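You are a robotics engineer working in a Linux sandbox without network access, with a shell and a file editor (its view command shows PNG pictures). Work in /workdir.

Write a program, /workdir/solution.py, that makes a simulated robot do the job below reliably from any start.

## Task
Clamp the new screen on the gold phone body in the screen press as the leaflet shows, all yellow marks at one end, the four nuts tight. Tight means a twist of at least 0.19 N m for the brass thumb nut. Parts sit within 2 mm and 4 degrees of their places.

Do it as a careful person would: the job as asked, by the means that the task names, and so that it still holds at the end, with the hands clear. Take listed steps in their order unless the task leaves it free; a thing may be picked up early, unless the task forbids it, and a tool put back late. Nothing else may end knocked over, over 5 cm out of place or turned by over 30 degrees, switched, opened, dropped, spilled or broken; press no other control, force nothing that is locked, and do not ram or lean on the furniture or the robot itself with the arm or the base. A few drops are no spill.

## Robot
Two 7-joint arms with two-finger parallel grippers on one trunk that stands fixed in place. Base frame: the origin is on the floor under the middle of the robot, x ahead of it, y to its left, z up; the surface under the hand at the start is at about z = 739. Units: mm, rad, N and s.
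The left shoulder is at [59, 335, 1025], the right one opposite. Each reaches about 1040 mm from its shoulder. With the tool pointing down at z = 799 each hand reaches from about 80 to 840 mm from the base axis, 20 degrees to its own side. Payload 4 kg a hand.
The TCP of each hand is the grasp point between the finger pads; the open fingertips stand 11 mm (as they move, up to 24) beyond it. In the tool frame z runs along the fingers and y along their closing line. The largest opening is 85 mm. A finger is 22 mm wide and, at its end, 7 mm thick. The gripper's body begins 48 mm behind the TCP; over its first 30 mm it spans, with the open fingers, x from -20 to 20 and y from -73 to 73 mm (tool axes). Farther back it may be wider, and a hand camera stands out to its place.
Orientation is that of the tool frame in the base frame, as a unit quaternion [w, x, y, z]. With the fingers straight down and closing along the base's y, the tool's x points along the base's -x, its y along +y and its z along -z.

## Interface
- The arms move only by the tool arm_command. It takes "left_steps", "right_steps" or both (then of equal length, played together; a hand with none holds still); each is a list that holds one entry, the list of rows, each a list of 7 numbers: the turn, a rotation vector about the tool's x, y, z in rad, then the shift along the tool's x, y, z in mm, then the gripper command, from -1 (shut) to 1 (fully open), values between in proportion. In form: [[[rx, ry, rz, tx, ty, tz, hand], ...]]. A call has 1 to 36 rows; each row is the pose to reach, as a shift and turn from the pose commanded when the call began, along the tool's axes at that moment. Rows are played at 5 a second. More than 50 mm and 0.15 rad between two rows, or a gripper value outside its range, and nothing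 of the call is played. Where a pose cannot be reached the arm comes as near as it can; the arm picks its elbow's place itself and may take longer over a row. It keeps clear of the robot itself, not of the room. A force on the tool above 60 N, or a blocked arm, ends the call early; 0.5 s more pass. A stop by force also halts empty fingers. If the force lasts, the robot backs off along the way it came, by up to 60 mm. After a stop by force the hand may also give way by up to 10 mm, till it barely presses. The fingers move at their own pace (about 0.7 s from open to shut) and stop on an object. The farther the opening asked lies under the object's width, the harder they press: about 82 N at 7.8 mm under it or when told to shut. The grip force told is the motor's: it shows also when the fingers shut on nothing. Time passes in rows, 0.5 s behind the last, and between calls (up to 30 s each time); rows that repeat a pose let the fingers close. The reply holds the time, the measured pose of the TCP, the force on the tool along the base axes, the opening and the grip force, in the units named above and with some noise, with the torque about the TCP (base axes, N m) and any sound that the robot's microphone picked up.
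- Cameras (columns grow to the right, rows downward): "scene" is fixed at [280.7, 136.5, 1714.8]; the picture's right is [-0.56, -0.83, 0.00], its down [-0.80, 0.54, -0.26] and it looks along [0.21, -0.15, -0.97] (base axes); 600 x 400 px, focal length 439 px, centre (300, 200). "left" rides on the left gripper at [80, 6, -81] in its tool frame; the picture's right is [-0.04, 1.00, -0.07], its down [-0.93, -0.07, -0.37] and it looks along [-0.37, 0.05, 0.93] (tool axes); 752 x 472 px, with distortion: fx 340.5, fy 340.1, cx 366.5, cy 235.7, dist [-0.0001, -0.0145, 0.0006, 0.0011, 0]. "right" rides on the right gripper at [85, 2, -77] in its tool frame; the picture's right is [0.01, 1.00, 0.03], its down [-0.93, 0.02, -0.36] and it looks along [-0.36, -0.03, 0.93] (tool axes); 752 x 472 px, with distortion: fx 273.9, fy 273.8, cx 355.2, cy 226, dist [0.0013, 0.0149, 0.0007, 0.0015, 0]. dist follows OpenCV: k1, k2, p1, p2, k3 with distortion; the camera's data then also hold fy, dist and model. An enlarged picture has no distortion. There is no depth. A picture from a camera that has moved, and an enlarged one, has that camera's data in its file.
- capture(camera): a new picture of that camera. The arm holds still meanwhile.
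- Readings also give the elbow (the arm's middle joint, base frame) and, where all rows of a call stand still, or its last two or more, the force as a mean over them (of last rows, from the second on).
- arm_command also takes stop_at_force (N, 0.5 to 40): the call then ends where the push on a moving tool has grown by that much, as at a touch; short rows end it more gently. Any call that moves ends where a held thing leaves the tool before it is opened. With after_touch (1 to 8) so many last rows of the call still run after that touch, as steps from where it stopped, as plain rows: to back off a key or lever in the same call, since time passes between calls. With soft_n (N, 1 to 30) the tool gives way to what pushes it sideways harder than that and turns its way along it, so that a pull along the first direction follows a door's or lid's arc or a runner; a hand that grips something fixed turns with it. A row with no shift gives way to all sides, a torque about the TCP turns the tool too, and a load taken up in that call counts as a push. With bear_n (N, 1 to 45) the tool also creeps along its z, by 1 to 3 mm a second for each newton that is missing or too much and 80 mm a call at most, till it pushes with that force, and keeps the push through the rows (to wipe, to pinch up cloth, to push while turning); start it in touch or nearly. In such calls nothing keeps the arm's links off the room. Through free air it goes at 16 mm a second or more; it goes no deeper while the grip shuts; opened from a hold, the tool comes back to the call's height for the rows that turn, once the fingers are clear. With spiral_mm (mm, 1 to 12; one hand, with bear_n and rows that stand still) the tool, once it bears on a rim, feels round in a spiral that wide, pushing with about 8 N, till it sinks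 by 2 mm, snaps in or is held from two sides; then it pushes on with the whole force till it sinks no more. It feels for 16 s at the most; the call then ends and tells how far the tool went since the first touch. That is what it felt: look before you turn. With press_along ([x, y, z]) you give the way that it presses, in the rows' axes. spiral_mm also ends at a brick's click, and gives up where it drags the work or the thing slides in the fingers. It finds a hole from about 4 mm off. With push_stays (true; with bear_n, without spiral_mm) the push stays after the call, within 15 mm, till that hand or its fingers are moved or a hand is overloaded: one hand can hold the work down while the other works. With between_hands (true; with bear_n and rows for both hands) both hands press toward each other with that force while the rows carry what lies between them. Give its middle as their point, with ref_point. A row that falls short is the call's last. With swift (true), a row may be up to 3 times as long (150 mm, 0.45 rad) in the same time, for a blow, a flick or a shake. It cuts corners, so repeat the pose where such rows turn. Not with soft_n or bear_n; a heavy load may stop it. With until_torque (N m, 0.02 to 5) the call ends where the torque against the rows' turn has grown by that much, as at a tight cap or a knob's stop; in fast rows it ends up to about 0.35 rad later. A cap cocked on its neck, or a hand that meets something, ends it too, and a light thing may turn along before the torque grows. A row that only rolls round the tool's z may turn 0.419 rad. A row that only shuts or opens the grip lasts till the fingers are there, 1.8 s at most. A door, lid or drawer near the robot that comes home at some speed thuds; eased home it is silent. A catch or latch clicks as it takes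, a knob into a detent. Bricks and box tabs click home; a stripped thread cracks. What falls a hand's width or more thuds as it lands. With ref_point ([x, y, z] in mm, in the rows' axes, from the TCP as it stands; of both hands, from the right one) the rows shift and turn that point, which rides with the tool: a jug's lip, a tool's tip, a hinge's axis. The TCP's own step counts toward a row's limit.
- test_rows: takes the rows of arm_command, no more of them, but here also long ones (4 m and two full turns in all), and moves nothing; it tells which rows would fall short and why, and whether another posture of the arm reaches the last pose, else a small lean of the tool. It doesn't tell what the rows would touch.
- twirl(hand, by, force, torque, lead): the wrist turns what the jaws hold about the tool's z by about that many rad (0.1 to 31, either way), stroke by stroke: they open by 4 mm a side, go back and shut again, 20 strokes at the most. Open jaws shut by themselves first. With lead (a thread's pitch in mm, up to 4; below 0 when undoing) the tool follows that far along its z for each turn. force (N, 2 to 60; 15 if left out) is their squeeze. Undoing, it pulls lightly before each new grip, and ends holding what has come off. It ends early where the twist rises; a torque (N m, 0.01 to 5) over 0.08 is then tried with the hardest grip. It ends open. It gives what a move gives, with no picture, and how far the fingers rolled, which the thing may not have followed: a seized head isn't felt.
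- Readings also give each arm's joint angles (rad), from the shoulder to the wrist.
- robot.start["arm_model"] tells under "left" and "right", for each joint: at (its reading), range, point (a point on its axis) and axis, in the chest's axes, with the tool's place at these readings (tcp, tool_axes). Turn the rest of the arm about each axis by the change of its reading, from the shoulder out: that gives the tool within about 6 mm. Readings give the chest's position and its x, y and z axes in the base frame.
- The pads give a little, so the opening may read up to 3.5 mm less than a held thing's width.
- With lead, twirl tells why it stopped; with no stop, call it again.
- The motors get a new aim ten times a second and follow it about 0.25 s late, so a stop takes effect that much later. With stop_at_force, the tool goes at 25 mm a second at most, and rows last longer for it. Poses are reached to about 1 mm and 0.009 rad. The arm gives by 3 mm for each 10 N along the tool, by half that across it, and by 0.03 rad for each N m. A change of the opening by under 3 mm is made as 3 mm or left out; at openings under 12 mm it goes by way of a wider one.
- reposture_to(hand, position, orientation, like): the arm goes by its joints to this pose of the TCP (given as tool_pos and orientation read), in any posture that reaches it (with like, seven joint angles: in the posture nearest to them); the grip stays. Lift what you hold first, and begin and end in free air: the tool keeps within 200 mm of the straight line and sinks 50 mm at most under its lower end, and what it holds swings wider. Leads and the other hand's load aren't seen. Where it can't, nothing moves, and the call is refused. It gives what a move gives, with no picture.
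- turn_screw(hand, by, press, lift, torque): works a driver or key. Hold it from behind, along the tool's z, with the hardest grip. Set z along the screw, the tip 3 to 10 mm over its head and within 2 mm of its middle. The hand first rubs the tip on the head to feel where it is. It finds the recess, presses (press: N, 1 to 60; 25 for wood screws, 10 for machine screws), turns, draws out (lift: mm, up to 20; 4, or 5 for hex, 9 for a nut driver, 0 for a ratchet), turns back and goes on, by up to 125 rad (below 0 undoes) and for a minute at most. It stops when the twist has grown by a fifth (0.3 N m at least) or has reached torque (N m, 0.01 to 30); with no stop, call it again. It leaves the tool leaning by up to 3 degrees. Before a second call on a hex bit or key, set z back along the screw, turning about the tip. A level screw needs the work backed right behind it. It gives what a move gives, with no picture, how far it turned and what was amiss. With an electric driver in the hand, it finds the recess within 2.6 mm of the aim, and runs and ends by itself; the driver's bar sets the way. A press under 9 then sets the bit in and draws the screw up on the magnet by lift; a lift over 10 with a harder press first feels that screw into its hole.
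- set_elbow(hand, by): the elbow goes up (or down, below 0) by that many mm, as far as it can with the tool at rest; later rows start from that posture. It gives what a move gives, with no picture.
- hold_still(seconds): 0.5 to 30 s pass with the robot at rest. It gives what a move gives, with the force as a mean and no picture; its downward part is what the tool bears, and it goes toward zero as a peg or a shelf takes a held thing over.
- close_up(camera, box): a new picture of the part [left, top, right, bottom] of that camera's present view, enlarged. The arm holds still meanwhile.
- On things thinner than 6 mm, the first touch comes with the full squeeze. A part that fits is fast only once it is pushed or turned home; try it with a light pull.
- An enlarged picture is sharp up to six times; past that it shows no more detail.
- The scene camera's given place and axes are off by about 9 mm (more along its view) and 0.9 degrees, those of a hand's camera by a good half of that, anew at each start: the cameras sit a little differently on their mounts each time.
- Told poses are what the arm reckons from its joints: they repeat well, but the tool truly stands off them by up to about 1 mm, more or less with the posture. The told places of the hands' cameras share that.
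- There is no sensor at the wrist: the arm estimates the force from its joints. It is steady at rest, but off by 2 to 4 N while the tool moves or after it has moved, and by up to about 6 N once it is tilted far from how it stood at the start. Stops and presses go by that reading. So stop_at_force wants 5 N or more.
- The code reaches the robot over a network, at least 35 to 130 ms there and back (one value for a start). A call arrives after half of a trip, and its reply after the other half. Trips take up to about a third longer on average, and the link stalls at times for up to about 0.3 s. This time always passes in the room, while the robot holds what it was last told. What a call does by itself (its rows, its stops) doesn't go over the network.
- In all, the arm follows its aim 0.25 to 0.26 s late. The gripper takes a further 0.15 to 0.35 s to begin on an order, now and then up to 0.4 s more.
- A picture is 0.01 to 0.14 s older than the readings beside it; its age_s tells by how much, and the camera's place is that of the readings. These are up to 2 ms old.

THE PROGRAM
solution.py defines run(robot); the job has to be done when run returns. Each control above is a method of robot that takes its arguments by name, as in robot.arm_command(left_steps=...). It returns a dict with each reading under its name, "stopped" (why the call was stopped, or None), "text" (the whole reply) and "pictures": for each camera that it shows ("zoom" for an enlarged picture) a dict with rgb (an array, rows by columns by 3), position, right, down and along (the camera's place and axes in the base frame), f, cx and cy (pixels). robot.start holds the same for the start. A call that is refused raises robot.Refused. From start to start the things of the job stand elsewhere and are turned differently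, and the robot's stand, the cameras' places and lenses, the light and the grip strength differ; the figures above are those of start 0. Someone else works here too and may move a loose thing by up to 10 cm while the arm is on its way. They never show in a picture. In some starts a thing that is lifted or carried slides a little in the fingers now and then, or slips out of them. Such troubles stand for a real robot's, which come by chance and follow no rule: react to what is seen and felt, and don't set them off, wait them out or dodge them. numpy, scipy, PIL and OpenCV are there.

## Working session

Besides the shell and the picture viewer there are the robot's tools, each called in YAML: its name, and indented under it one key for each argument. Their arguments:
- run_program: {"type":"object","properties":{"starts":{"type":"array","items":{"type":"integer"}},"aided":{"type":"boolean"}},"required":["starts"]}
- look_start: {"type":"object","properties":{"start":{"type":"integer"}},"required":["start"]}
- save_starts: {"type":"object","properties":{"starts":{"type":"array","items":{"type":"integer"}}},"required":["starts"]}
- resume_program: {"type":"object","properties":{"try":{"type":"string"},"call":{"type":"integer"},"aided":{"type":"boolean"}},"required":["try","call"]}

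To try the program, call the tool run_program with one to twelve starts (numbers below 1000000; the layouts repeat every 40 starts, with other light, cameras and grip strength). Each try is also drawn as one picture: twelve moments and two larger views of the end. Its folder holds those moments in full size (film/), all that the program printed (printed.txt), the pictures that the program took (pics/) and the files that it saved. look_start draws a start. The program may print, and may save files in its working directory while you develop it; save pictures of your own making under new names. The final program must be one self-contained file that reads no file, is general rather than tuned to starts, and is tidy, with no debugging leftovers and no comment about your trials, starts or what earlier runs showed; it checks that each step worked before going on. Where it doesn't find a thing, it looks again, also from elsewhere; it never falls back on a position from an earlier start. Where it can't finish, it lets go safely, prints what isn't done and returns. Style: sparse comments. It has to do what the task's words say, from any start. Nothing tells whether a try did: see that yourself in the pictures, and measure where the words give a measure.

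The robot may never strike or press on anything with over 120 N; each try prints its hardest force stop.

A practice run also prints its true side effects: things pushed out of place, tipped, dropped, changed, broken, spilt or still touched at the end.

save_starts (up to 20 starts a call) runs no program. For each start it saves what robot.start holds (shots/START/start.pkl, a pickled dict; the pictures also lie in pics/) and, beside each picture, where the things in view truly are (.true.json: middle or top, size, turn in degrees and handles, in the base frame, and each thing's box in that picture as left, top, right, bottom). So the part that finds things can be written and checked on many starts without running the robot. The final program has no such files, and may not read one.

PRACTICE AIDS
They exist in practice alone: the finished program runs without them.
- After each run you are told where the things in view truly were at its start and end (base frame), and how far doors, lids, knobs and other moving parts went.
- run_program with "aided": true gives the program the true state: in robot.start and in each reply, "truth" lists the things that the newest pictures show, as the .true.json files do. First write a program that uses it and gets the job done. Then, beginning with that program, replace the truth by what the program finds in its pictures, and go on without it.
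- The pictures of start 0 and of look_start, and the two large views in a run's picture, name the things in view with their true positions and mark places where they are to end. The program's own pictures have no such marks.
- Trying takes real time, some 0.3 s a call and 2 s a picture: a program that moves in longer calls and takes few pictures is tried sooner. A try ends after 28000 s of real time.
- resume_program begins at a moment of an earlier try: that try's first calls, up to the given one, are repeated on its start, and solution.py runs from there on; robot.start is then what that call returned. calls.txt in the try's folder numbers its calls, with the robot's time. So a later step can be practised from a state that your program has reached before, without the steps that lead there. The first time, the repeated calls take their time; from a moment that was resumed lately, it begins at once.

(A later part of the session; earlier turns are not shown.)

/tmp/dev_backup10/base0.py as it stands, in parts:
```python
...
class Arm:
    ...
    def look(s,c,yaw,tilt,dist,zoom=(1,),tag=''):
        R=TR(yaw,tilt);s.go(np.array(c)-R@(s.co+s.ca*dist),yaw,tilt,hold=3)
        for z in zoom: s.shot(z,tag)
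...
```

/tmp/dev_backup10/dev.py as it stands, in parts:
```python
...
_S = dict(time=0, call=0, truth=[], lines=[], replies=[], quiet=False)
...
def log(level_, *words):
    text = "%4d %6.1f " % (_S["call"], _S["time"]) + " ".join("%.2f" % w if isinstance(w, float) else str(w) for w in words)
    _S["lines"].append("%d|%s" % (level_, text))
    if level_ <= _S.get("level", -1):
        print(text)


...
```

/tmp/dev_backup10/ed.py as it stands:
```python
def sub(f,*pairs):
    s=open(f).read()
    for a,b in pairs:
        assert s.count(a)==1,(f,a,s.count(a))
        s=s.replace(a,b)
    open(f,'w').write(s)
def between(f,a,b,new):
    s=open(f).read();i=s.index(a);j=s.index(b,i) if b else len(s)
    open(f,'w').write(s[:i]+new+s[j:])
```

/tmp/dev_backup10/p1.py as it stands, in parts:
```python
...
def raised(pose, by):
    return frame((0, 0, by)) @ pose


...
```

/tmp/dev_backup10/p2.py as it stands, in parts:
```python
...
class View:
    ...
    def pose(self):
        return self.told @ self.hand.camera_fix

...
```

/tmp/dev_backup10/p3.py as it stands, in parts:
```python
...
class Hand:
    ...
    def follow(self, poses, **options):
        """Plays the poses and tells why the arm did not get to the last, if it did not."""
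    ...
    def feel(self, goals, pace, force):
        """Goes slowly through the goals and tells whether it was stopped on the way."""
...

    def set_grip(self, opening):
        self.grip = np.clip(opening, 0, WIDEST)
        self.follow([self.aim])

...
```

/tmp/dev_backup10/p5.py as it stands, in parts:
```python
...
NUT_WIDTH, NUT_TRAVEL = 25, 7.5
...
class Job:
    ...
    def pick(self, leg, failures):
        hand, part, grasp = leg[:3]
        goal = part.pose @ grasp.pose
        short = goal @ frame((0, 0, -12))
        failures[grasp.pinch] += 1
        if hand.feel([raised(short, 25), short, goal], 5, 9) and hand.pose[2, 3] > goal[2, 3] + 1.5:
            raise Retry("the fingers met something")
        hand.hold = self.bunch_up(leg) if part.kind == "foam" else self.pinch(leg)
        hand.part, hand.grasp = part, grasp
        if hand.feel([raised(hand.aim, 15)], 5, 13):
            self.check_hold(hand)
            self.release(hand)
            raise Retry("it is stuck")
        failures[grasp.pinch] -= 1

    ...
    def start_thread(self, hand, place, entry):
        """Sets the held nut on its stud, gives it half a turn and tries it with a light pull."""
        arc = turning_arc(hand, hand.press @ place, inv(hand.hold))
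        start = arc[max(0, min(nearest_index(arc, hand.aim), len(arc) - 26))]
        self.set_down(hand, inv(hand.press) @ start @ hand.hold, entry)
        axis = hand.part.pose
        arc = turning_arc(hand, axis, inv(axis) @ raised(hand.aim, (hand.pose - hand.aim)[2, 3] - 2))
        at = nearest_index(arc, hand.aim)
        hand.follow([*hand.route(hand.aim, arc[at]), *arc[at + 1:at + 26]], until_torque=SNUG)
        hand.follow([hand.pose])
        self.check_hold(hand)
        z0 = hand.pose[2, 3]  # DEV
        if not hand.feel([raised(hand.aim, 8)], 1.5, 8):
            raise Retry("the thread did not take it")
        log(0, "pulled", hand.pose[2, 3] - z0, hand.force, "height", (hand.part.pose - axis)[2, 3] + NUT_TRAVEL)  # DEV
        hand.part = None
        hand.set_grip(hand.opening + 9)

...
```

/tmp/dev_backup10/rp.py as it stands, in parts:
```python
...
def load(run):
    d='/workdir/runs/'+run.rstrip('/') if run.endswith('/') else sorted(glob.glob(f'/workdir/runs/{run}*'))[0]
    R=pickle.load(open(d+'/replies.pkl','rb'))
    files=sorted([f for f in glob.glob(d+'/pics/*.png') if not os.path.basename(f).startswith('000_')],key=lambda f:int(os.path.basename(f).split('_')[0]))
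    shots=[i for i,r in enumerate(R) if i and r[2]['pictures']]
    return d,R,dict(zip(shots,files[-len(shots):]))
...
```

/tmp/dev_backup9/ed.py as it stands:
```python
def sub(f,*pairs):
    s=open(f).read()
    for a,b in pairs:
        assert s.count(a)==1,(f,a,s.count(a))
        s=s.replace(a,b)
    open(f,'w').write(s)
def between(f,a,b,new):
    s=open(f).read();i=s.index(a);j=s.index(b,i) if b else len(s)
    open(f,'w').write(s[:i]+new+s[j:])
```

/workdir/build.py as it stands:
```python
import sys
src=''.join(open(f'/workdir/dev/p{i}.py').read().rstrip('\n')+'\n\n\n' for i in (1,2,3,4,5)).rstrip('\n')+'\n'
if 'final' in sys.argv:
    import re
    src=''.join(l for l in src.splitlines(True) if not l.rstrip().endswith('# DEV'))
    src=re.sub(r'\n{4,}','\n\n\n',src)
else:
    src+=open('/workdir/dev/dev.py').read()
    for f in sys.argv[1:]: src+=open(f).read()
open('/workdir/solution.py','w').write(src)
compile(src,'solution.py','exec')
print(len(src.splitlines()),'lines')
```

View /tmp/m.png

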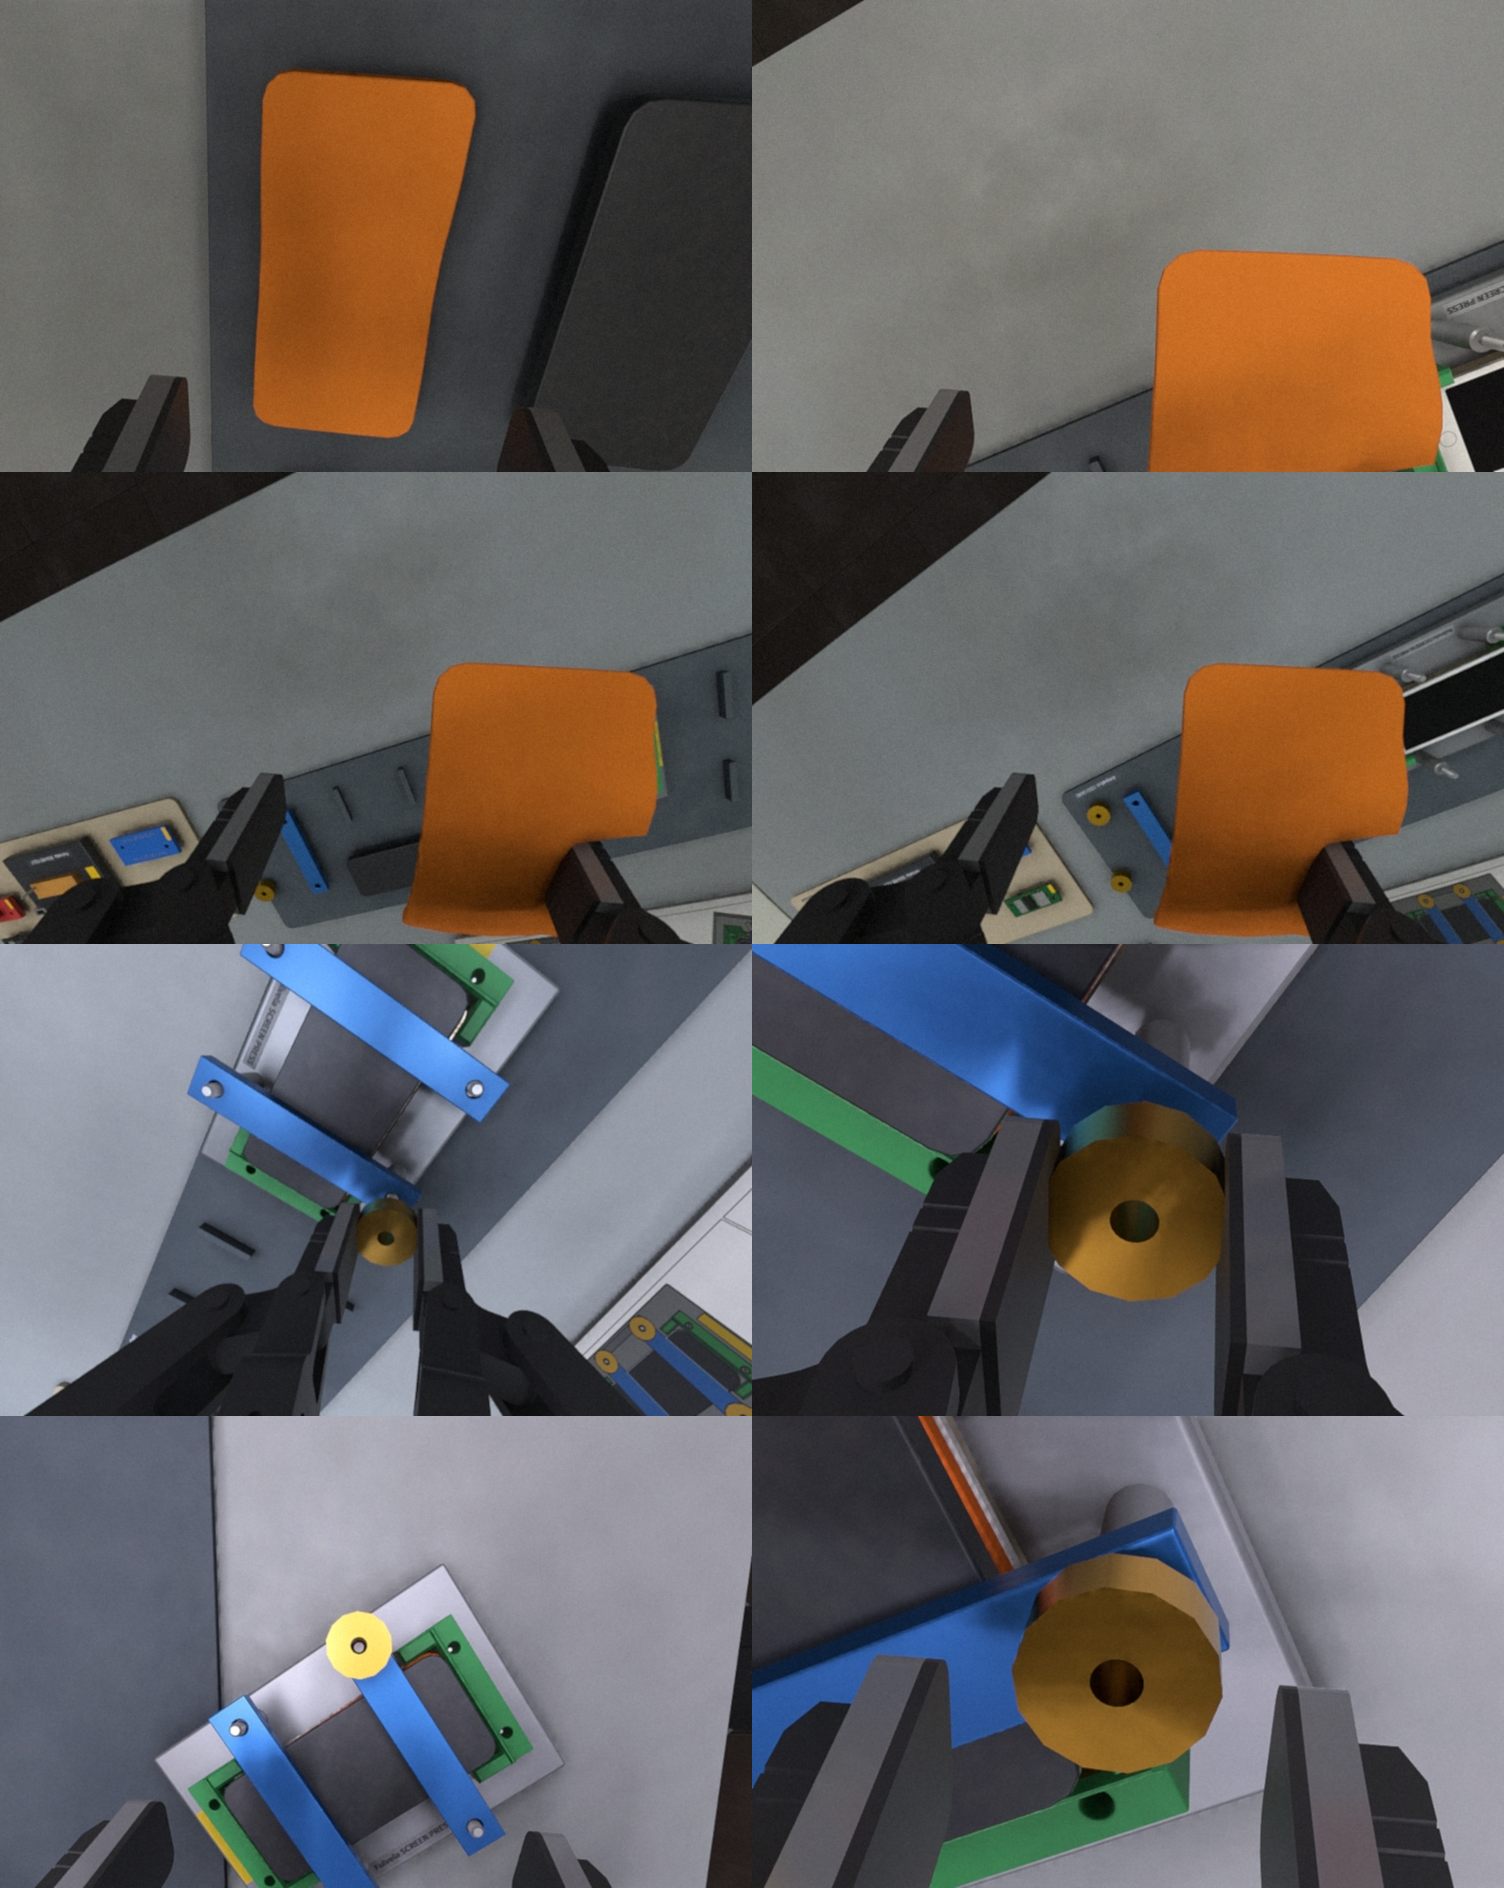

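```bash
cd /workdir && grep -h "pulled" runs/*/log.txt | awk '{for(i=1;i<=NF;i++) if($i=="pulled") print $(i+1)}' | sort -n | awk '{a[NR]=$1} END{print NR" pulls; lift at stop:",a[1],a[int(NR*.1)],a[int(NR*.5)],a[int(NR*.9)],a[int(NR*.97)],a[NR-1],a[NR]}'; grep -c "thread did not" runs/*/printed.txt | grep -v ":0"; grep -h "pulled" runs/033*/log.txt | cut -c1-90 | head -30
cat > /tmp/pull.py <<'E'

def _run(robot):
    robot.start["pictures"]={c:robot.capture(camera=c)["pictures"][c] for c in("left","right")}
    robot.start["arm_model"]={c:dict(point=[0,(58.5,335*k,0)]) for c,k in(("left",1),("right",-1))}
    h=Hand(robot,"right");h.grip=h.opening-5.5
    def show(t):
        r=_S["replies"][-1][2];print(t,"dz %.1f"%(h.pose[2,3]-p0[2,3]),h.force,r["right_ft_torque"],h.opening)
    p0=h.pose.copy();h.follow([p0]);show("rest")
    for thr,far in ((8,8),(8,8),(8,8),(8,20),(8,20),(6,20),(6,20),(10,20),(13,20)):
        s=h.feel([raised(p0,far)],1.5,thr);show("pull %s %s %s"%(thr,far,bool(s)))
        h.feel([p0],2,30);show("   back")
    for z in (2,4,6,8,11,14,18,22,26):
        h.follow([raised(p0,z)]);show("step")
        if z in (8,18): h.look()
    h.feel([p0],2,30);show("   back");h.look()
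E
python build.py /tmp/pull.py
```

```text
175 pulls; lift at stop: -0.10 0.00 0.00 0.10 0.10 0.10 0.20
runs/020_start14/printed.txt:1
runs/031_start28/printed.txt:1
runs/033_start99842/printed.txt:1
runs/038_start280016/printed.txt:1
runs/038_start290021/printed.txt:1
0| 175  296.8 pulled 0.00 [-1.7 -1.8 -1.3] height 4.47
0| 233  442.9 pulled 0.00 [ 0.7 -1.2 -1.1] height 3.86
0| 281  559.6 pulled 0.00 [0.7 0.9 1.3] height 4.01
0| 328  673.9 pulled 0.00 [-0.2  1.5 -1.5] height 4.17
0| 201  321.0 pulled 0.10 [-0.3 -1.2 -3.7] height 3.62
0| 249  440.8 pulled 0.00 [0.  0.  0.2] height 3.61
0| 298  559.7 pulled 0.00 [ 1.4 -1.2 -0.1] height 3.82
0| 344  681.0 pulled 0.00 [-0.6  0.6 -0.7] height 3.41
0| 208  400.9 pulled 0.00 [0.4 2.8 0.8] height 5.83
0| 279  578.2 pulled 0.00 [ 0.   0.8 -1.9] height 4.91
0| 325  714.2 pulled 0.00 [ 1.1 -1.5 -1.2] height 5.34
0| 471 1061.7 pulled 0.00 [-0.2  2.2  1.2] height 5.30
0| 174  291.6 pulled 0.00 [ 1.3  0.8 -0.5] height 4.21
0| 216  406.5 pulled 0.00 [-1.7 -0.1 -1. ] height 3.66
0| 261  517.2 pulled 0.10 [-1.2  0.6 -2.3] height 4.16
0| 329  695.5 pulled 0.00 [-0.1  0.6 -1.2] height 3.78
0| 187  323.3 pulled 0.00 [1.  0.3 0.3] height 4.72
0| 256  481.1 pulled 0.10 [-1.7 -0.4  0.3] height 4.52
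0| 303  603.2 pulled 0.00 [-0.7  1.5  0.6] height 4.55
0| 394  815.6 pulled 0.00 [ 0.8 -1.  -0.2] height 4.75
0| 176  319.7 pulled 0.10 [0.7 1.2 1.6] height 5.35
0| 230  460.6 pulled 0.00 [ 1.9 -1.8  1.3] height 5.44
0| 282  591.1 pulled 0.00 [ 1.1  1.4 -0.6] height 5.34
0| 338  732.8 pulled 0.00 [-0.7  1.1  0.1] height 5.40
0| 222  411.7 pulled 0.00 [ 2.3 -0.5 -5. ] height 4.66
0| 270  538.0 pulled 0.00 [ 0.6  0.4 -4. ] height 4.06
0| 316  654.6 pulled 0.00 [1.3 0.6 1.2] height 4.59
0| 424  893.2 pulled 0.00 [-2.  -1.1  0.5] height 2.90
1787 lines
```

resume_program:
  try: "038_start280016"
  call: 173

```text
start 280016: the program ran to its end; ended at 342 s after 34 calls; force stops 0; side effects: pr nut is still touched; picture: runs/039_start280016/film.png
truly, at the start (base frame, mm): green mould end middle [767.0, 64.0, 748.0], turned 168.0 degrees; blue clamp bar middle [665.0, 274.0, 748.0], turned -83.0 degrees; green mould end middle [753.0, -41.0, 748.0], turned 178.0 degrees; blue clamp bar middle [660.0, -277.0, 748.0], turned 76.0 degrees; gold phone body middle [641.0, 165.0, 748.0], turned 81.0 degrees; new white screen middle [722.0, 177.0, 746.0], turned -91.0 degrees; orange foam pad middle [633.0, -182.0, 745.0], turned -91.0 degrees; black pressure plate middle [706.0, -182.0, 748.0], turned 82.0 degrees; brass thumb nut middle [663.0, 336.0, 744.0], turned 178.0 degrees; brass thumb nut middle [729.0, 318.0, 744.0], turned -11.0 degrees; brass thumb nut middle [623.0, -324.0, 744.0], turned 86.0 degrees; brass thumb nut middle [704.0, -350.0, 744.0], turned -90.0 degrees; blue contact plate middle [587.0, -463.0, 746.0], turned -90.0 degrees; screen press middle [660.0, -2.0, 764.0], turned -91.0 degrees; green radio board middle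 [661.0, -463.0, 746.0], turned -90.0 degrees; grey job board middle [688.0, -2.0, 738.0], turned -91.0 degrees
truly, at the end (base frame, mm): green mould end middle [661.0, 55.0, 761.0], turned 88.0 degrees; blue clamp bar middle [661.0, 28.0, 781.0], turned -92.0 degrees; green mould end middle [657.0, -60.0, 761.0], turned -92.0 degrees; blue clamp bar middle [658.0, -32.0, 781.0], turned 88.0 degrees; gold phone body middle [660.0, -3.0, 758.0], turned -92.0 degrees; new white screen middle [659.0, -3.0, 763.0], turned -92.0 degrees; orange foam pad middle [659.0, -3.0, 767.0], turned -91.0 degrees; black pressure plate middle [658.0, -2.0, 773.0], turned 88.0 degrees; brass thumb nut middle [663.0, 336.0, 744.0], turned 178.0 degrees; brass thumb nut middle [703.0, -34.0, 795.0], turned 46.0 degrees; brass thumb nut middle [704.0, -350.0, 744.0], turned -90.0 degrees; screen press middle [659.0, -2.0, 764.0], turned -92.0 degrees; grey job board middle [688.0, -2.0, 738.0], turned -91.0 degrees; leaflet middle [973.0, 59.0, 864.0], turned -82.0 degrees
rest dz 0.0 [-0.9 -1.1  4.4] [-0.01, -0.04, 0.15] 23.2
pull 8 8 True dz 0.0 [-0.1 -0.5 -0.3] [0.01, -0.09, 0.15] 23.2
   back dz 0.0 [-0.2 -0.5  0.1] [0.01, -0.1, 0.16] 23.2
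pull 8 8 True dz 0.0 [-0.5 -0.3 -1. ] [-0.03, -0.06, 0.15] 23.2
   back dz 0.0 [-0.2 -0.4 -0.4] [0.0, -0.06, 0.14] 23.2
pull 8 8 True dz 0.0 [-0.1 -0.4 -1. ] [0.01, -0.13, 0.16] 23.2
   back dz 0.1 [ 4.9  1.5 -2. ] [-0.07, 0.09, 0.14] 22.8
pull 8 20 True dz 0.1 [ 4.5  2.2 -1.9] [-0.21, 0.12, 0.14] 22.8
   back dz 0.2 [ 5.9  2.4 -2.9] [-0.24, 0.27, 0.13] 22.8
pull 8 20 True dz 0.1 [ 5.2  2.3 -2.9] [-0.2, 0.32, 0.06] 22.8
   back dz 0.1 [ 4.9  2.2 -2.8] [-0.21, 0.32, 0.06] 22.8
pull 6 20 True dz 0.1 [ 2.7  0.8 -2.2] [-0.16, 0.19, 0.14] 22.8
   back dz 0.0 [ 0.9 -1.4 -2.6] [-0.16, 0.12, 0.15] 22.8
pull 6 20 True dz 0.1 [ 2.3 -0.6 -2.5] [-0.23, 0.25, 0.12] 22.8
   back dz 0.0 [ 1.  -2.3 -0.7] [-0.21, 0.22, 0.13] 22.8
pull 10 20 True dz 0.1 [-2.  -0.4 -5.1] [-0.2, 0.18, -0.05] 22.8
   back dz 0.1 [-3.5 -1.3 -2. ] [-0.17, 0.34, -0.02] 22.8
pull 13 20 False dz 0.1 [  1.    0.7 -10.4] [0.02, -0.2, 0.01] 22.8
   back dz 0.3 [-3.9 -1.9 -3.4] [-0.26, 0.44, 0.01] 22.8
step dz 0.3 [-4.3 -3.  -5.5] [-0.3, 0.4, 0.02] 22.8
step dz 0.3 [-3.9 -2.7 -6.6] [-0.24, 0.33, 0.02] 22.8
step dz 0.3 [-3.1 -2.4 -7.7] [-0.19, 0.27, 0.02] 22.8
step dz 0.3 [-2.1 -1.9 -8.4] [-0.18, 0.22, 0.03] 22.8
step dz 0.3 [-1.2 -1.4 -9.1] [-0.16, 0.16, 0.03] 22.8
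step dz 0.3 [ 1.4  1.4 -9.2] [-0.13, 0.07, 0.04] 22.8
step dz 0.3 [  2.6   2.8 -11.1] [-0.09, -0.06, 0.06] 22.8
step dz 0.3 [ 1.1  0.8 -9.1] [0.03, -0.14, -0.06] 22.8
step dz 0.1 [  2.5   0.9 -10.5] [0.08, -0.33, -0.02] 22.8
   back dz 0.3 [-6.  -3.5 -2.3] [-0.38, 0.43, -0.01] 22.8
  34  342.1 end: real 125 cpu 0 retries 0
```

```bash
cd /workdir && python - <<'E'
import sys;sys.path.insert(0,'dev')
from rp import *
d,R,F=load('039_start280016/')
for c,(n,k,r) in enumerate(R):
    if n!='arm_command': continue
    ex=[l[:200] for l in r['text'].split('\n') if l and not l.startswith(('left_','right_','chest','time')) and 'allow a turn' not in l]
    print(c,'%.1f'%r['time'],r['right_tool_pos'],r['right_ft_force'],np.round(k['right_steps'][0][-1][3:6],1),len(k['right_steps'][0]),k.get('stop_at_force'),ex)
print(F)
E
python dev/rp.py 039_start280016/ 2 2 26 30 34
```

```text
3 303.6 [703.6, -30.3, 815.3] [-0.9, -1.1, 4.4] [ 0.  0. -0.] 1 None []
4 305.7 [703.6, -30.3, 815.3] [-0.1, -0.5, -0.3] [ 1.  -0.  -7.9] 6 8 ["stopped in row 6 (right hand): the force on the tool changed by as much as was asked; the commanded pose now lies on the row's line, as far along as the tool got"]
5 306.5 [703.6, -30.3, 815.3] [-0.2, -0.5, 0.1] [0. 0. 0.] 1 30 []
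6 308.2 [703.6, -30.3, 815.3] [-0.5, -0.3, -1.0] [ 1.  -0.  -7.9] 6 8 ["stopped in row 5 (right hand): the force on the tool changed by as much as was asked; the commanded pose now lies on the row's line, as far along as the tool got"]
7 309.0 [703.6, -30.3, 815.3] [-0.2, -0.4, -0.4] [0. 0. 0.] 1 30 []
8 310.8 [703.6, -30.3, 815.3] [-0.1, -0.4, -1.0] [ 1.  -0.  -7.9] 6 8 ["stopped in row 6 (right hand): the force on the tool changed by as much as was asked; the commanded pose now lies on the row's line, as far along as the tool got"]
9 311.8 [703.5, -30.3, 815.4] [4.9, 1.5, -2.0] [0. 0. 0.] 1 30 []
10 313.7 [703.4, -30.4, 815.4] [4.5, 2.2, -1.9] [  2.4  -0.1 -19.8] 14 8 ["stopped in row 7 (right hand): the force on the tool changed by as much as was asked; the commanded pose now lies on the row's line, as far along as the tool got"]
11 314.5 [703.2, -30.5, 815.5] [5.9, 2.4, -2.9] [-0.  -0.2  0.1] 1 30 []
12 316.4 [703.3, -30.5, 815.4] [5.2, 2.3, -2.9] [  2.4  -0.1 -19.9] 14 8 ["stopped in row 6 (right hand): the force on the tool changed by as much as was asked; the commanded pose now lies on the row's line, as far along as the tool got"]
13 317.2 [703.2, -30.6, 815.4] [4.9, 2.2, -2.8] [-0.1 -0.4  0.1] 1 30 []
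14 318.9 [703.2, -30.6, 815.4] [2.7, 0.8, -2.2] [  2.4  -0.1 -19.9] 14 6 ["stopped in row 5 (right hand): the force on the tool changed by as much as was asked; the commanded pose now lies on the row's line, as far along as the tool got"]
15 319.7 [703.2, -30.5, 815.3] [0.9, -1.4, -2.6] [-0.1 -0.5  0.1] 1 30 []
16 321.3 [703.2, -30.5, 815.4] [2.3, -0.6, -2.5] [  2.4  -0.2 -19.9] 14 6 ["stopped in row 5 (right hand): the force on the tool changed by as much as was asked; the commanded pose now lies on the row's line, as far along as the tool got"]
17 322.1 [703.2, -30.5, 815.3] [1.0, -2.3, -0.7] [-0.  -0.4  0.1] 1 30 []
18 324.5 [703.3, -30.5, 815.4] [-2.0, -0.4, -5.1] [  2.4  -0.2 -19.9] 14 10 ["stopped in row 9 (right hand): the force on the tool changed by as much as was asked; the commanded pose now lies on the row's line, as far along as the tool got"]
19 325.3 [703.3, -30.5, 815.4] [-3.5, -1.3, -2.0] [-0.1 -0.4  0.1] 1 30 []
20 328.7 [701.5, -32.0, 815.4] [1.0, 0.7, -10.4] [  2.4  -0.2 -19.8] 14 13 []
21 331.4 [703.1, -30.8, 815.6] [-3.9, -1.9, -3.4] [-2.4  0.1 19.9] 10 30 []
22 332.1 [703.1, -30.9, 815.6] [-4.3, -3.0, -5.5] [ 0.1 -0.2 -1.9] 1 None []
23 333.0 [703.2, -30.8, 815.6] [-3.9, -2.7, -6.6] [ 0.2 -0.  -2. ] 1 None []
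24 333.8 [703.2, -30.8, 815.6] [-3.1, -2.4, -7.7] [ 0.2 -0.  -2. ] 1 None []
25 334.6 [703.2, -30.8, 815.6] [-2.1, -1.9, -8.4] [ 0.2 -0.  -2. ] 1 None []
27 335.5 [703.2, -30.8, 815.6] [-1.2, -1.4, -9.1] [ 0.4 -0.  -3. ] 1 None []
28 336.3 [703.2, -30.8, 815.6] [1.4, 1.4, -9.2] [ 0.4 -0.  -3. ] 1 None []
29 337.1 [702.9, -31.0, 815.6] [2.6, 2.8, -11.1] [ 0.5 -0.  -4. ] 1 None []
31 338.0 [701.5, -32.0, 815.6] [1.1, 0.8, -9.1] [ 0.5 -0.  -4. ] 1 None []
32 338.8 [701.0, -32.3, 815.4] [2.5, 0.9, -10.5] [ 0.5 -0.  -4. ] 1 None []
33 342.1 [702.0, -31.5, 815.6] [-6.0, -3.5, -2.3] [-3.1  0.1 25.8] 13 30 []
{1: '/workdir/runs/039_start280016/pics/208_left.png', 2: '/workdir/runs/039_start280016/pics/209_right.png', 26: '/workdir/runs/039_start280016/pics/235_right.png', 30: '/workdir/runs/039_start280016/pics/239_right.png', 34: '/workdir/runs/039_start280016/pics/243_right.png'}
```

View /tmp/m.png

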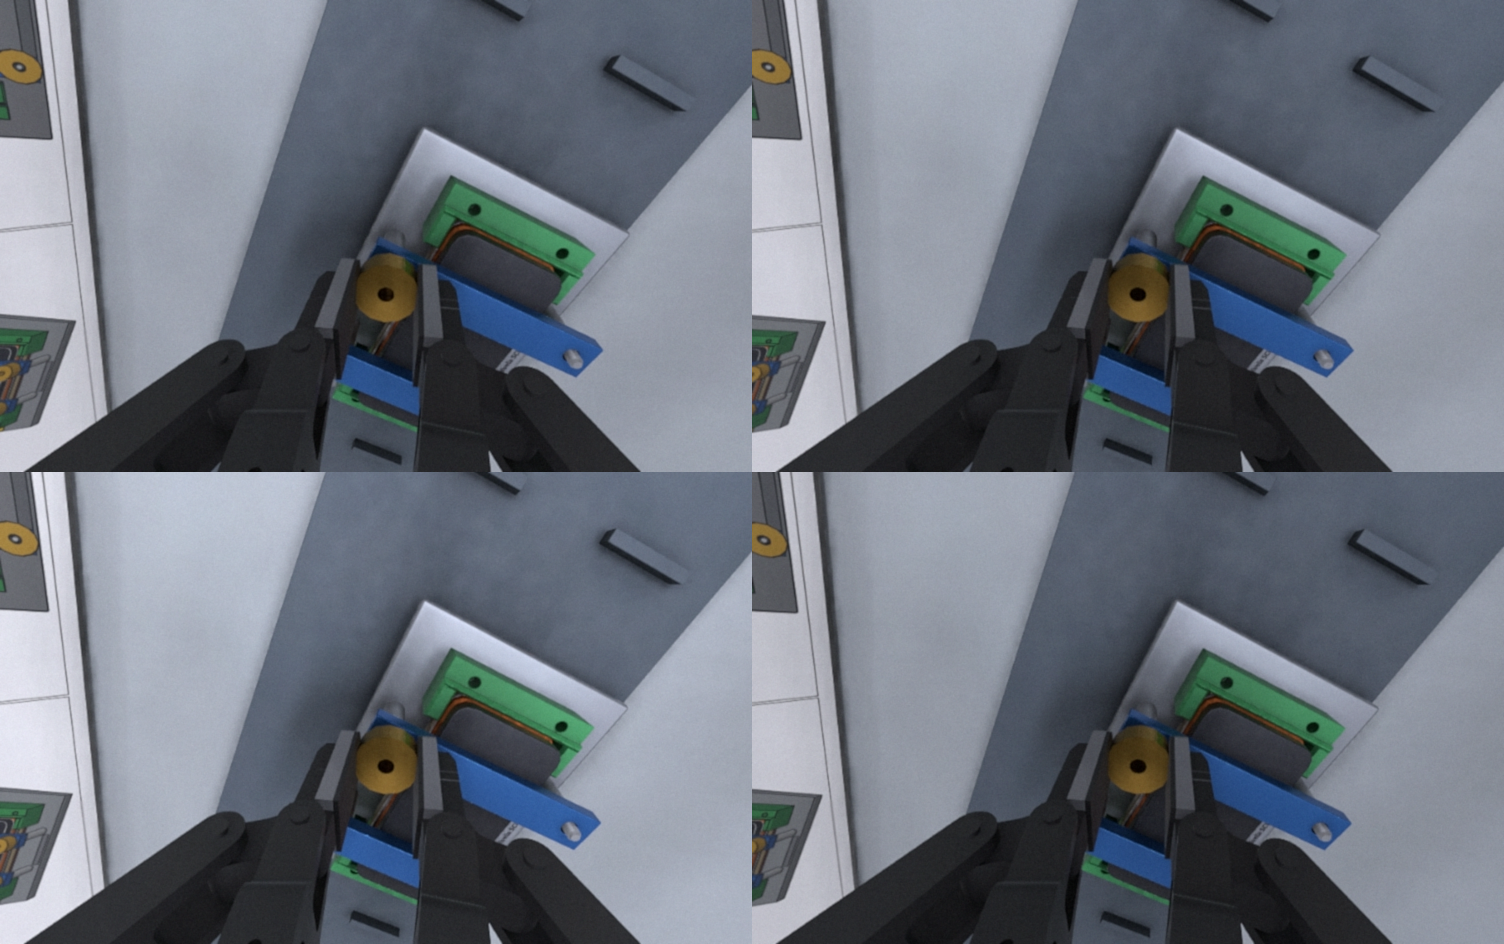

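```bash
cd /workdir && for r in 020_start14 033_start99842; do echo == $r; grep -B4 -A7 "thread did not" runs/$r/log.txt | cut -c1-250; done; grep -c "left the tool" runs/*/log.txt runs/*/printed.txt | grep -v ":0" | tr '\n' ' '; echo; grep -h "foam again" runs/*/printed.txt | cut -c1-120 | sort | uniq -c
```

```text
== 020_start14
2| 389  870.1   move left 22 err [0.66 1.97 2.01] [-0.28 -0.23  0.13] F [-2.7  2.7  5.1] open 23.2 T -0.15 roll 110/106 
2| 390  872.1   move left 7 err [1.39 0.86 1.9 ] [ 0.19 -0.51  0.09] F [ 1.6 -0.2  2.5] open 23.2 T -0.05 roll 62/53 
2| 391  872.8   move left 1 err [-0.1  0.1  0. ] [-0.09 -0.13  0.  ] F [ 1.2 -0.9  1.3] open 23.2 T -0.08 roll 62/53 
2| 392  874.6   move left 6 err [-0.37 -0.13 -0.9 ] [-0.11  0.13 -0.  ] F [-1.5 -0.5  0.6] open 23.2 T -0.20 roll 62/53 
0| 392  874.6 RETRY nut the thread did not take it
2| 393  875.9   move left 4 err [-0.46  0.41 -0.14] [-0.07  0.09 -0.  ] F [-1.9  0.   0.6] open 23.2 T -0.20 roll 62/53 
2| 394  877.7   move left 6 err [0.33 0.45 0.23] [0.1  0.24 0.44] F [-1.1 -0.5 -1.3] open 23.2 T -0.17 roll 73/61 
2| 395  880.8   move left 13 err [-0.67  0.45 -0.36] [ 0.1   0.24 -0.06] F [-0.3  0.4  0. ] open 23.2 T -0.09 roll 75/61 
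2| 396  883.5   move left 10 err [0.33 0.15 6.14] [ 0.1   0.24 -0.06] F [-0.9  0.8  2.2] open 23.2 T -0.16 roll 75/61 ["stopped in row 10 (left hand): the force on the tool changed by as much as was asked; the commanded pose now lies on the row's lin
1| 396  883.5 down nut [0.33 0.15 0.14] [-0.9  0.8  2.2]
2| 397  884.6   move left 1 err [ 0.   0.  -0.1] [0. 0. 0.] F [-0.4  0.5  1.5] open 30.8 T -0.16 roll 75/61 
2| 398  886.7   move left 7 err [-0.18 -0.41  0.42] [0. 0. 0.] F [-2.  -0.8 -1.5] open 30.8 T -0.21 roll 74/61 
== 033_start99842
2| 192  346.9   move right 22 err [0.62 0.47 1.9 ] [-0.03  0.01  0.37] F [0.5 4.  0.3] open 25.7 T 0.02 roll 282/286 
2| 193  348.9   move right 7 err [1.08 0.06 1.9 ] [ 0.24 -0.28  0.01] F [3.4 3.2 2.1] open 25.7 T 0.01 roll 330/338 
2| 194  349.7   move right 1 err [ 0.1  0.  -0.1] [-0.26  0.39 -0.  ] F [2.2 3.1 0.7] open 25.7 T 0.00 roll 330/338 
2| 195  351.5   move right 6 err [-1.13 -1.2  -1.67] [-0.18  0.28 -0.11] F [-0.2  0.9 -2.2] open 25.7 T -0.07 roll 330/337 
0| 195  351.5 RETRY nut the thread did not take it
2| 196  352.9   move right 4 err [-0.19 -0.74 -0.62] [0.02 0.12 0.03] F [ 1.2 -0.4 -5.1] open 25.7 T -0.08 roll 330/338 
2| 197  355.7   move right 11 err [ 0.1   0.65 -1.28] [ 0.08 -0.31  0.27] F [ 2.  -0.4 -3.1] open 25.7 T -0.08 roll 287/290 
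2| 198  359.1   move right 14 err [-0.    0.35 -1.02] [ 0.08 -0.31  0.27] F [-0.2  1.4 -2.3] open 25.7 T 0.03 roll 286/290 
2| 199  361.6   move right 10 err [ 0.9  -0.05  7.88] [-0.18 -0.08 -0.05] F [ 0.7  0.  -1.7] open 25.7 T 0.06 roll 286/290 ["stopped in row 10 (right hand): the force on the tool changed by as much as was asked; the commanded pose now lies on the row
1| 199  361.6 down nut [ 0.9  -0.05  1.88] [ 0.7  0.  -1.7]
2| 200  362.8   move right 1 err [-1.1  0.6  0.1] [0.16 0.01 0.  ] F [ 0.7  0.6 -2.2] open 33.6 T -0.02 roll 286/290 
2| 201  364.8   move right 7 err [-1.06 -0.02  0.14] [0.11 0.01 0.  ] F [ 0.3 -0.7 -2.7] open 33.6 T -0.14 roll 287/290 
runs/014_start19/log.txt:2 runs/014_start2/log.txt:2 runs/015_start10/log.txt:7 runs/015_start4/log.txt:10 runs/016_start8/log.txt:1 runs/017_start5/log.txt:2 runs/019_start13/log.txt:1 runs/019_start9/log.txt:3 runs/020_start2/log.txt:3 runs/020_start7/log.txt:2 runs/020_start9/log.txt:1 runs/021_start10/log.txt:1 runs/021_start16/log.txt:1 runs/021_start3/log.txt:1 runs/022_start10/log.txt:2 runs/023_start10/log.txt:1 runs/024_start12/log.txt:1 runs/024_start15/log.txt:3 runs/024_start3/log.txt:5 runs/025_start1/log.txt:3 runs/025_start18/log.txt:1 runs/027_start1/log.txt:3 runs/028_start25/log.txt:3 runs/028_start26/log.txt:2 runs/029_start1003/log.txt:2 runs/029_start12345/log.txt:1 runs/029_start2019/log.txt:1 runs/029_start41/log.txt:1 runs/029_start85/log.txt:1 runs/029_start99842/log.txt:3 runs/033_start12345/log.txt:9 runs/033_start32/log.txt:2 runs/033_start33/log.txt:3 runs/033_start36/log.txt:1 runs/033_start99842/log.txt:1 runs/037_start12345/log.txt:2 runs/015_start4/printed.txt:1 runs/019_start9/printed.txt:1 runs/020_start2/printed.txt:1 runs/024_start3/printed.txt:1 runs/029_start99842/printed.txt:1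 runs/038_start250008/printed.txt:1 
      5 Trying the foam again: dropped on purpose
      2 Trying the foam again: dropped over the seat for the test
      1 Trying the foam again: it does not go in
      7 Trying the foam again: it does not sit in its place
      2 Trying the foam again: it is not where it was
      1 Trying the foam again: it is stuck
      3 Trying the foam again: it lies askew in the fingers
      2 Trying the foam again: it lies differently
     13 Trying the foam again: it slipped out of the fingers
      3 Trying the foam again: the right hand was stopped: stopped in row 1 (right hand): the held thing left the tool; the comm
      1 Trying the foam again: the right hand was stopped: stopped in row 3 (right hand): the held thing left the tool; the comm
      1 Trying the foam again: the right hand was stopped: stopped in row 5 (right hand): the held thing left the tool; the comm
```

```bash
cd /workdir && python - <<'E'
import sys;sys.path.insert(0,'dev')
from ed import *
sub('dev/p3.py',('''    def set_grip(self, opening):''','''    def rises(self, by, force):
        """Pulls gently upward, and eases off again if what the fingers grip holds the hand down."""
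        height = self.pose[2, 3]
        self.feel([raised(self.aim, by)], by / 4.5, force)
        risen = self.pose[2, 3] > height + by / 3
        log(1, "rises", self.pose[2, 3] - height, self.force)  # DEV
        if not risen:
            self.follow([self.pose])
        return risen

    def set_grip(self, opening):'''))
sub('dev/p5.py',
('''        if hand.feel([raised(hand.aim, 15)], 5, 13):''','''        if not hand.rises(15, 13):'''),
('''        z0 = hand.pose[2, 3]  # DEV
        if not hand.feel([raised(hand.aim, 8)], 1.5, 8):''','''        if hand.rises(8, 8):'''),
('''        log(0, "pulled", hand.pose[2, 3] - z0, hand.force, "height", (hand.part.pose - axis)[2, 3] + NUT_TRAVEL)  # DEV
''',''))
E
grep -h -E "RETRY foam (the right|it slipped)" -B3 runs/0{19,2,3}*/log.txt | cut -c1-210 | head -70
cat > /tmp/foam.py <<'E'

def _run(robot):
    robot.start["pictures"]={c:robot.capture(camera=c)["pictures"][c] for c in("left","right")}
    print(robot.start["text"])
E
python build.py /tmp/foam.py
```

```text
2| 143  253.8   move right 3 err [-0.22 -0.33 -0.92] [-0.18 -0.03  0.  ] F [ 0.2 -0.6 -0.1] open 23.6 T -0.11 roll 272/288 
2| 144  255.4   move right 5 err [-0.46  0.27 -0.53] [-0.12 -0.02  0.  ] F [-0.5 -0.1 -0.8] open 23.6 T -0.08 roll 274/289 
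2| 145  256.2   move right 7 err [ -18.22 -160.19   -0.97] [-0.45 -0.21 -0.36] F [0. 1. 0.] open 23.6 T -0.02 roll 276/290 ['stopped in row 1 (right hand): the held thing left the tool; the commanded pose is no
0| 145  256.2 RETRY foam the right hand was stopped: stopped in row 1 (right hand): the held thing left the tool; the commanded pose is now the measured one
--
2| 125  245.9   move right 4 err [-0.45 -0.02 -1.27] [0.05 0.11 0.16] F [-0.3  1.2 -3.7] open 22.0 T 0.06 roll 132/102 
2| 126  247.5   move right 5 err [-0.51 -0.21 -0.41] [0.04 0.08 0.11] F [ 0.5 -1.5 -2.3] open 22.0 T 0.00 roll 128/102 
2| 127  248.2   move right 7 err [ -42.31 -158.62   -0.18] [ 0.    0.2  -0.27] F [ 0.6 -1.9 -1.9] open 22.0 T 0.11 roll 129/104 ['stopped in row 1 (right hand): the held thing left the tool; the commanded pose 
0| 127  248.2 RETRY foam the right hand was stopped: stopped in row 1 (right hand): the held thing left the tool; the commanded pose is now the measured one
--
2| 200  464.2   move right 5 err [-0.36  0.5  -0.25] [0.29 0.05 0.05] F [0.6 0.1 0.9] open 21.3 T -0.12 roll 246/241 
2| 201  466.6   move right 9 err [ 0.92  0.07 -1.14] [ 0.24 -0.03  0.16] F [ 0.5  0.7 -0.4] open 21.3 T -0.01 roll 298/304 
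1| 202  466.6 sight foam c0.00 T[ 11.7 118.   70.1] yaw -79.0/-95 tilt 16
0| 202  466.6 RETRY foam it slipped out of the fingers
--
2| 252  570.6   move right 5 err [ 0.15 -0.18  0.25] [0.13 0.18 0.  ] F [ 0.5  0.3 -0.3] open 20.5 T -0.16 roll 247/237 
2| 253  573.1   move right 10 err [-0.28  0.17 -1.04] [ 0.09 -0.02 -0.01] F [-0.4  0.   1.2] open 20.5 T 0.03 roll 300/304 
1| 254  573.1 sight foam c0.00 T[ -3.6 114.1  69.2] yaw -81.0/-95 tilt 16
0| 254  573.1 RETRY foam it slipped out of the fingers
--
2| 305  681.4   move right 22 err [ 0.17  0.43 -0.15] [ 0.04 -0.26 -0.21] F [0.2 0.2 1.2] open 20.5 T -0.15 roll 161/122 
2| 306  683.3   move right 7 err [ 0.13 -0.34  0.13] [0.12 0.   0.09] F [ 0.  -1.   1.1] open 20.5 T -0.32 roll 129/84 
1| 307  683.3 sight foam c0.00 T[-18.3 115.6  70.9] yaw -88.0/85 tilt 11
0| 307  683.3 RETRY foam it slipped out of the fingers
--
2| 332  760.4   move right 5 err [-0.07  0.84  0.13] [-0.14 -0.02 -0.08] F [0.8 1.1 0.8] open 20.0 T -0.03 roll 294/279 
2| 333  762.0   move right 5 err [ 0.07  0.88 -0.52] [ 0.11 -0.01  0.05] F [1.  1.1 0.6] open 20.0 T -0.01 roll 309/299 
1| 334  762.0 sight foam c0.00 T[-36.2 114.8  66.8] yaw -87.0/-95 tilt 7
0| 334  762.0 RETRY foam it slipped out of the fingers
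--
2| 215  538.6   move right 5 err [-0.28 -0.05 -0.04] [-0.1  -0.13 -0.03] F [-1.3  0.4 -1.3] open 22.8 T -0.28 roll 234/239 
2| 216  541.2   move right 10 err [-0.06 -0.05 -0.42] [ 0.22 -0.1   0.12] F [-1.4 -1.5  0. ] open 22.8 T 0.04 roll 285/299 
1| 217  541.2 sight foam c0.01 T[  9.8 122.6  79.3] yaw -34.0/-89 tilt 15
0| 217  541.2 RETRY foam it slipped out of the fingers
--
1| 249  605.0 bunched 21.9 [-2.8 -4.1  6. ] T[  7.8  13.4 -11. ] yaw -34.0/-33 tilt 73
2| 250  606.1   move right 3 err [-0.07 -0.29 -1.2 ] [-0.21 -0.33  0.14] F [-0.3  0.3 -1.3] open 21.6 T -0.07 roll 223/231 
2| 251  607.2   move right 5 err [ -0.85  -0.3  -24.48] [-0.01 -0.16  0.1 ] F [ 1.1  0.3 -0.4] open 21.6 T 0.08 roll 224/231 ['stopped in row 3 (right hand): the held thing left the tool; the commanded pose is 
0| 251  607.2 RETRY foam the right hand was stopped: stopped in row 3 (right hand): the held thing left the tool; the commanded pose is now the measured one
--
2|  15  519.7   move right 4 err [-0.1  -0.03 -0.01] [ 0.02  0.01 -0.07] F [-1.2 -0.7  0.7] open 23.2 T 0.11 roll 305/300 
2|  16  521.1   move right 4 err [ 0.44 -0.07  0.08] [0.05 0.03 0.41] F [ 0.7 -1.4  0.8] open 23.2 T 0.16 roll 302/296 
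1|  17  521.1 sight foam c0.00 T[-2.5  8.7 65.6] yaw -90.0/-94 tilt 0
0|  17  521.1 RETRY foam it slipped out of the fingers
--
2|  56  595.9   move right 4 err [-0.1   0.06 -0.7 ] [ 0.02  0.01 -0.01] F [-0.3  0.8 -0.1] open 23.2 T 0.12 roll 303/296 
2|  57  597.2   move right 4 err [-0.18 -0.3  -0.02] [ 0.05  0.03 -0.13] F [-1.4 -1.   0.1] open 22.8 T 0.18 roll 302/296 
1|  58  597.2 sight foam c0.00 T[ 3.9 13.6 65.5] yaw -95.0/-93 tilt 1
0|  58  597.2 RETRY foam it slipped out of the fingers
--
2| 123  700.5   move right 4 err [-0.22  0.07 -0.64] [0.   0.05 0.06] F [ 0.2 -0.2  0.6] open 23.2 T 0.13 roll 306/297 
2| 124  701.9   move right 4 err [-0.15 -0.28 -0.32] [-0.14 -0.44 -0.3 ] F [-0.1 -0.5  0.4] open 23.2 T 0.03 roll 306/298 
1| 125  701.9 sight foam c0.00 T[ 0.6  6.9 67.2] yaw -95.0/-96 tilt 0
0| 125  701.9 RETRY foam it slipped out of the fingers
--
2| 164  780.7   move right 4 err [ 0.01 -0.09  0.06] [-0.01 -0.02 -0.09] F [ 1.  -1.1 -0.1] open 22.8 T 0.15 roll 307/297 
2| 165  782.0   move right 4 err [-0.49  0.12 -0.32] [-0.12  0.04 -0.15] F [ 0.8 -2.9  0.3] open 22.8 T -0.03 roll 308/298 
1| 166  782.0 sight foam c0.00 T[ 2.  -4.9 66.2] yaw -95.0/84 tilt 0
0| 166  782.0 RETRY foam it slipped out of the fingers
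--
2| 205  845.1   move right 4 err [ 0.06  0.01 -0.52] [ 0.01 -0.05 -0.05] F [ 1.2 -0.1  0.2] open 23.5 T -0.01 roll 314/304 
2| 206  846.5   move right 4 err [-0.17 -0.23 -0.22] [0.14 0.27 0.1 ] F [ 0.1 -1.1  0.1] open 23.5 T -0.11 roll 309/299 
1| 207  846.5 sight foam c0.00 T[ 7.6  6.8 65.3] yaw -99.0/84 tilt 1
0| 207  846.5 RETRY foam it slipped out of the fingers
--
2| 323 1044.9   move right 4 err [ 0.02 -0.14 -0.44] [-0.01 -0.02  0.14] F [ 1.3  0.7 -0.3] open 22.8 T 0.01 roll 302/289 
2| 324 1046.3   move right 4 err [ 0.02 -0.07  0.18] [ 0.28 -0.06 -0.38] F [ 1.1 -0.8 -0.3] open 22.8 T 0.01 roll 311/298 
1| 325 1046.3 sight foam c0.00 T[-4.9 16.1 66.7] yaw -87.0/84 tilt 2
0| 325 1046.3 RETRY foam it slipped out of the fingers
--
1784 lines
```

resume_program:
  try: "038_start250008"
  call: 139

```text
start 250008: the program ran to its end; ended at 252 s after 2 calls; force stops 0; side effects: pr foam is still touched; picture: runs/040_start250008/film.png
truly, at the start (base frame, mm): green mould end middle [765.0, -5.0, 752.0], turned 177.0 degrees; blue clamp bar middle [697.0, 227.0, 752.0], turned -92.0 degrees; green mould end middle [769.0, -103.0, 752.0], turned 171.0 degrees; blue clamp bar middle [681.0, -346.0, 752.0], turned -92.0 degrees; gold phone body middle [635.0, 125.0, 752.0], turned -83.0 degrees; new white screen middle [746.0, 120.0, 750.0], turned 92.0 degrees; orange foam pad middle [644.0, -243.0, 748.0], turned -92.0 degrees; black pressure plate middle [733.0, -245.0, 752.0], turned -92.0 degrees; brass thumb nut middle [674.0, 288.0, 747.0], turned 135.0 degrees; brass thumb nut middle [719.0, 273.0, 747.0], turned 168.0 degrees; brass thumb nut middle [630.0, -388.0, 747.0], turned 9.0 degrees; brass thumb nut middle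 [719.0, -416.0, 747.0], turned 163.0 degrees; screen press middle [674.0, -59.0, 768.0], turned -92.0 degrees; grey job board middle [704.0, -60.0, 742.0], turned -92.0 degrees
truly, at the end (base frame, mm): green mould end middle [676.0, -1.0, 765.0], turned 88.0 degrees; blue clamp bar middle [697.0, 227.0, 752.0], turned -92.0 degrees; green mould end middle [673.0, -117.0, 765.0], turned -92.0 degrees; blue clamp bar middle [681.0, -346.0, 752.0], turned -92.0 degrees; gold phone body middle [674.0, -59.0, 762.0], turned -92.0 degrees; new white screen middle [675.0, -59.0, 767.0], turned -92.0 degrees; orange foam pad middle [643.0, -245.0, 850.0], turned -92.0 degrees; black pressure plate middle [733.0, -245.0, 752.0], turned -92.0 degrees; brass thumb nut middle [674.0, 288.0, 747.0], turned 135.0 degrees; brass thumb nut middle [719.0, 273.0, 747.0], turned 168.0 degrees; brass thumb nut middle [630.0, -388.0, 747.0], turned 9.0 degrees; brass thumb nut middle [719.0, -416.0, 747.0], turned 163.0 degrees; screen press middle [674.0, -59.0, 768.0], turned -92.0 degrees; grey job board middle [704.0, -60.0, 742.0], turned -92.0 degrees; blue contact plate middle [611.0, -521.0, 751.0], turned -95.0 degrees; green radio board middle [693.0, -527.0, 751.0], turned -95.0 degrees
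time: 251.5
left_tool_pos: [360.1, 311.2, 981.7]
left_orientation: [0.001, 0.866, -0.501, -0.002]
left_ft_force: [-3.0, 0.0, 0.3]
left_ft_torque: [-0.03, -0.58, -0.11]
left_opening: 63.3
left_grasp_force: 0.1
left_joint angles: [-0.422, 0.091, -0.517, 2.0, 0.052, 1.066, 0.93]
left_elbow: [90.0, 350.2, 1444.1]
right_tool_pos: [644.1, -243.7, 860.9]
right_orientation: [0.0, 0.714, 0.7, 0.0]
right_ft_force: [0.4, -0.1, -0.7]
right_ft_torque: [0.01, 0.13, 0.15]
right_opening: 21.1
right_grasp_force: 3.8
right_joint angles: [-0.15, 0.918, -0.637, 1.192, 0.534, 1.192, 1.065]
right_elbow: [386.9, -386.0, 1283.0]
right joints allow a turn about the tool's z of: [4.887, -2.269]
chest position: [-0.1, -0.0, 1024.7]
chest axes: [[1.0, 0.0, 0.0], [0.0, 1.0, 0.0], [0.0, 0.0, 1.0]]
   2  251.5 end: real 2 cpu 0 retries 0
```

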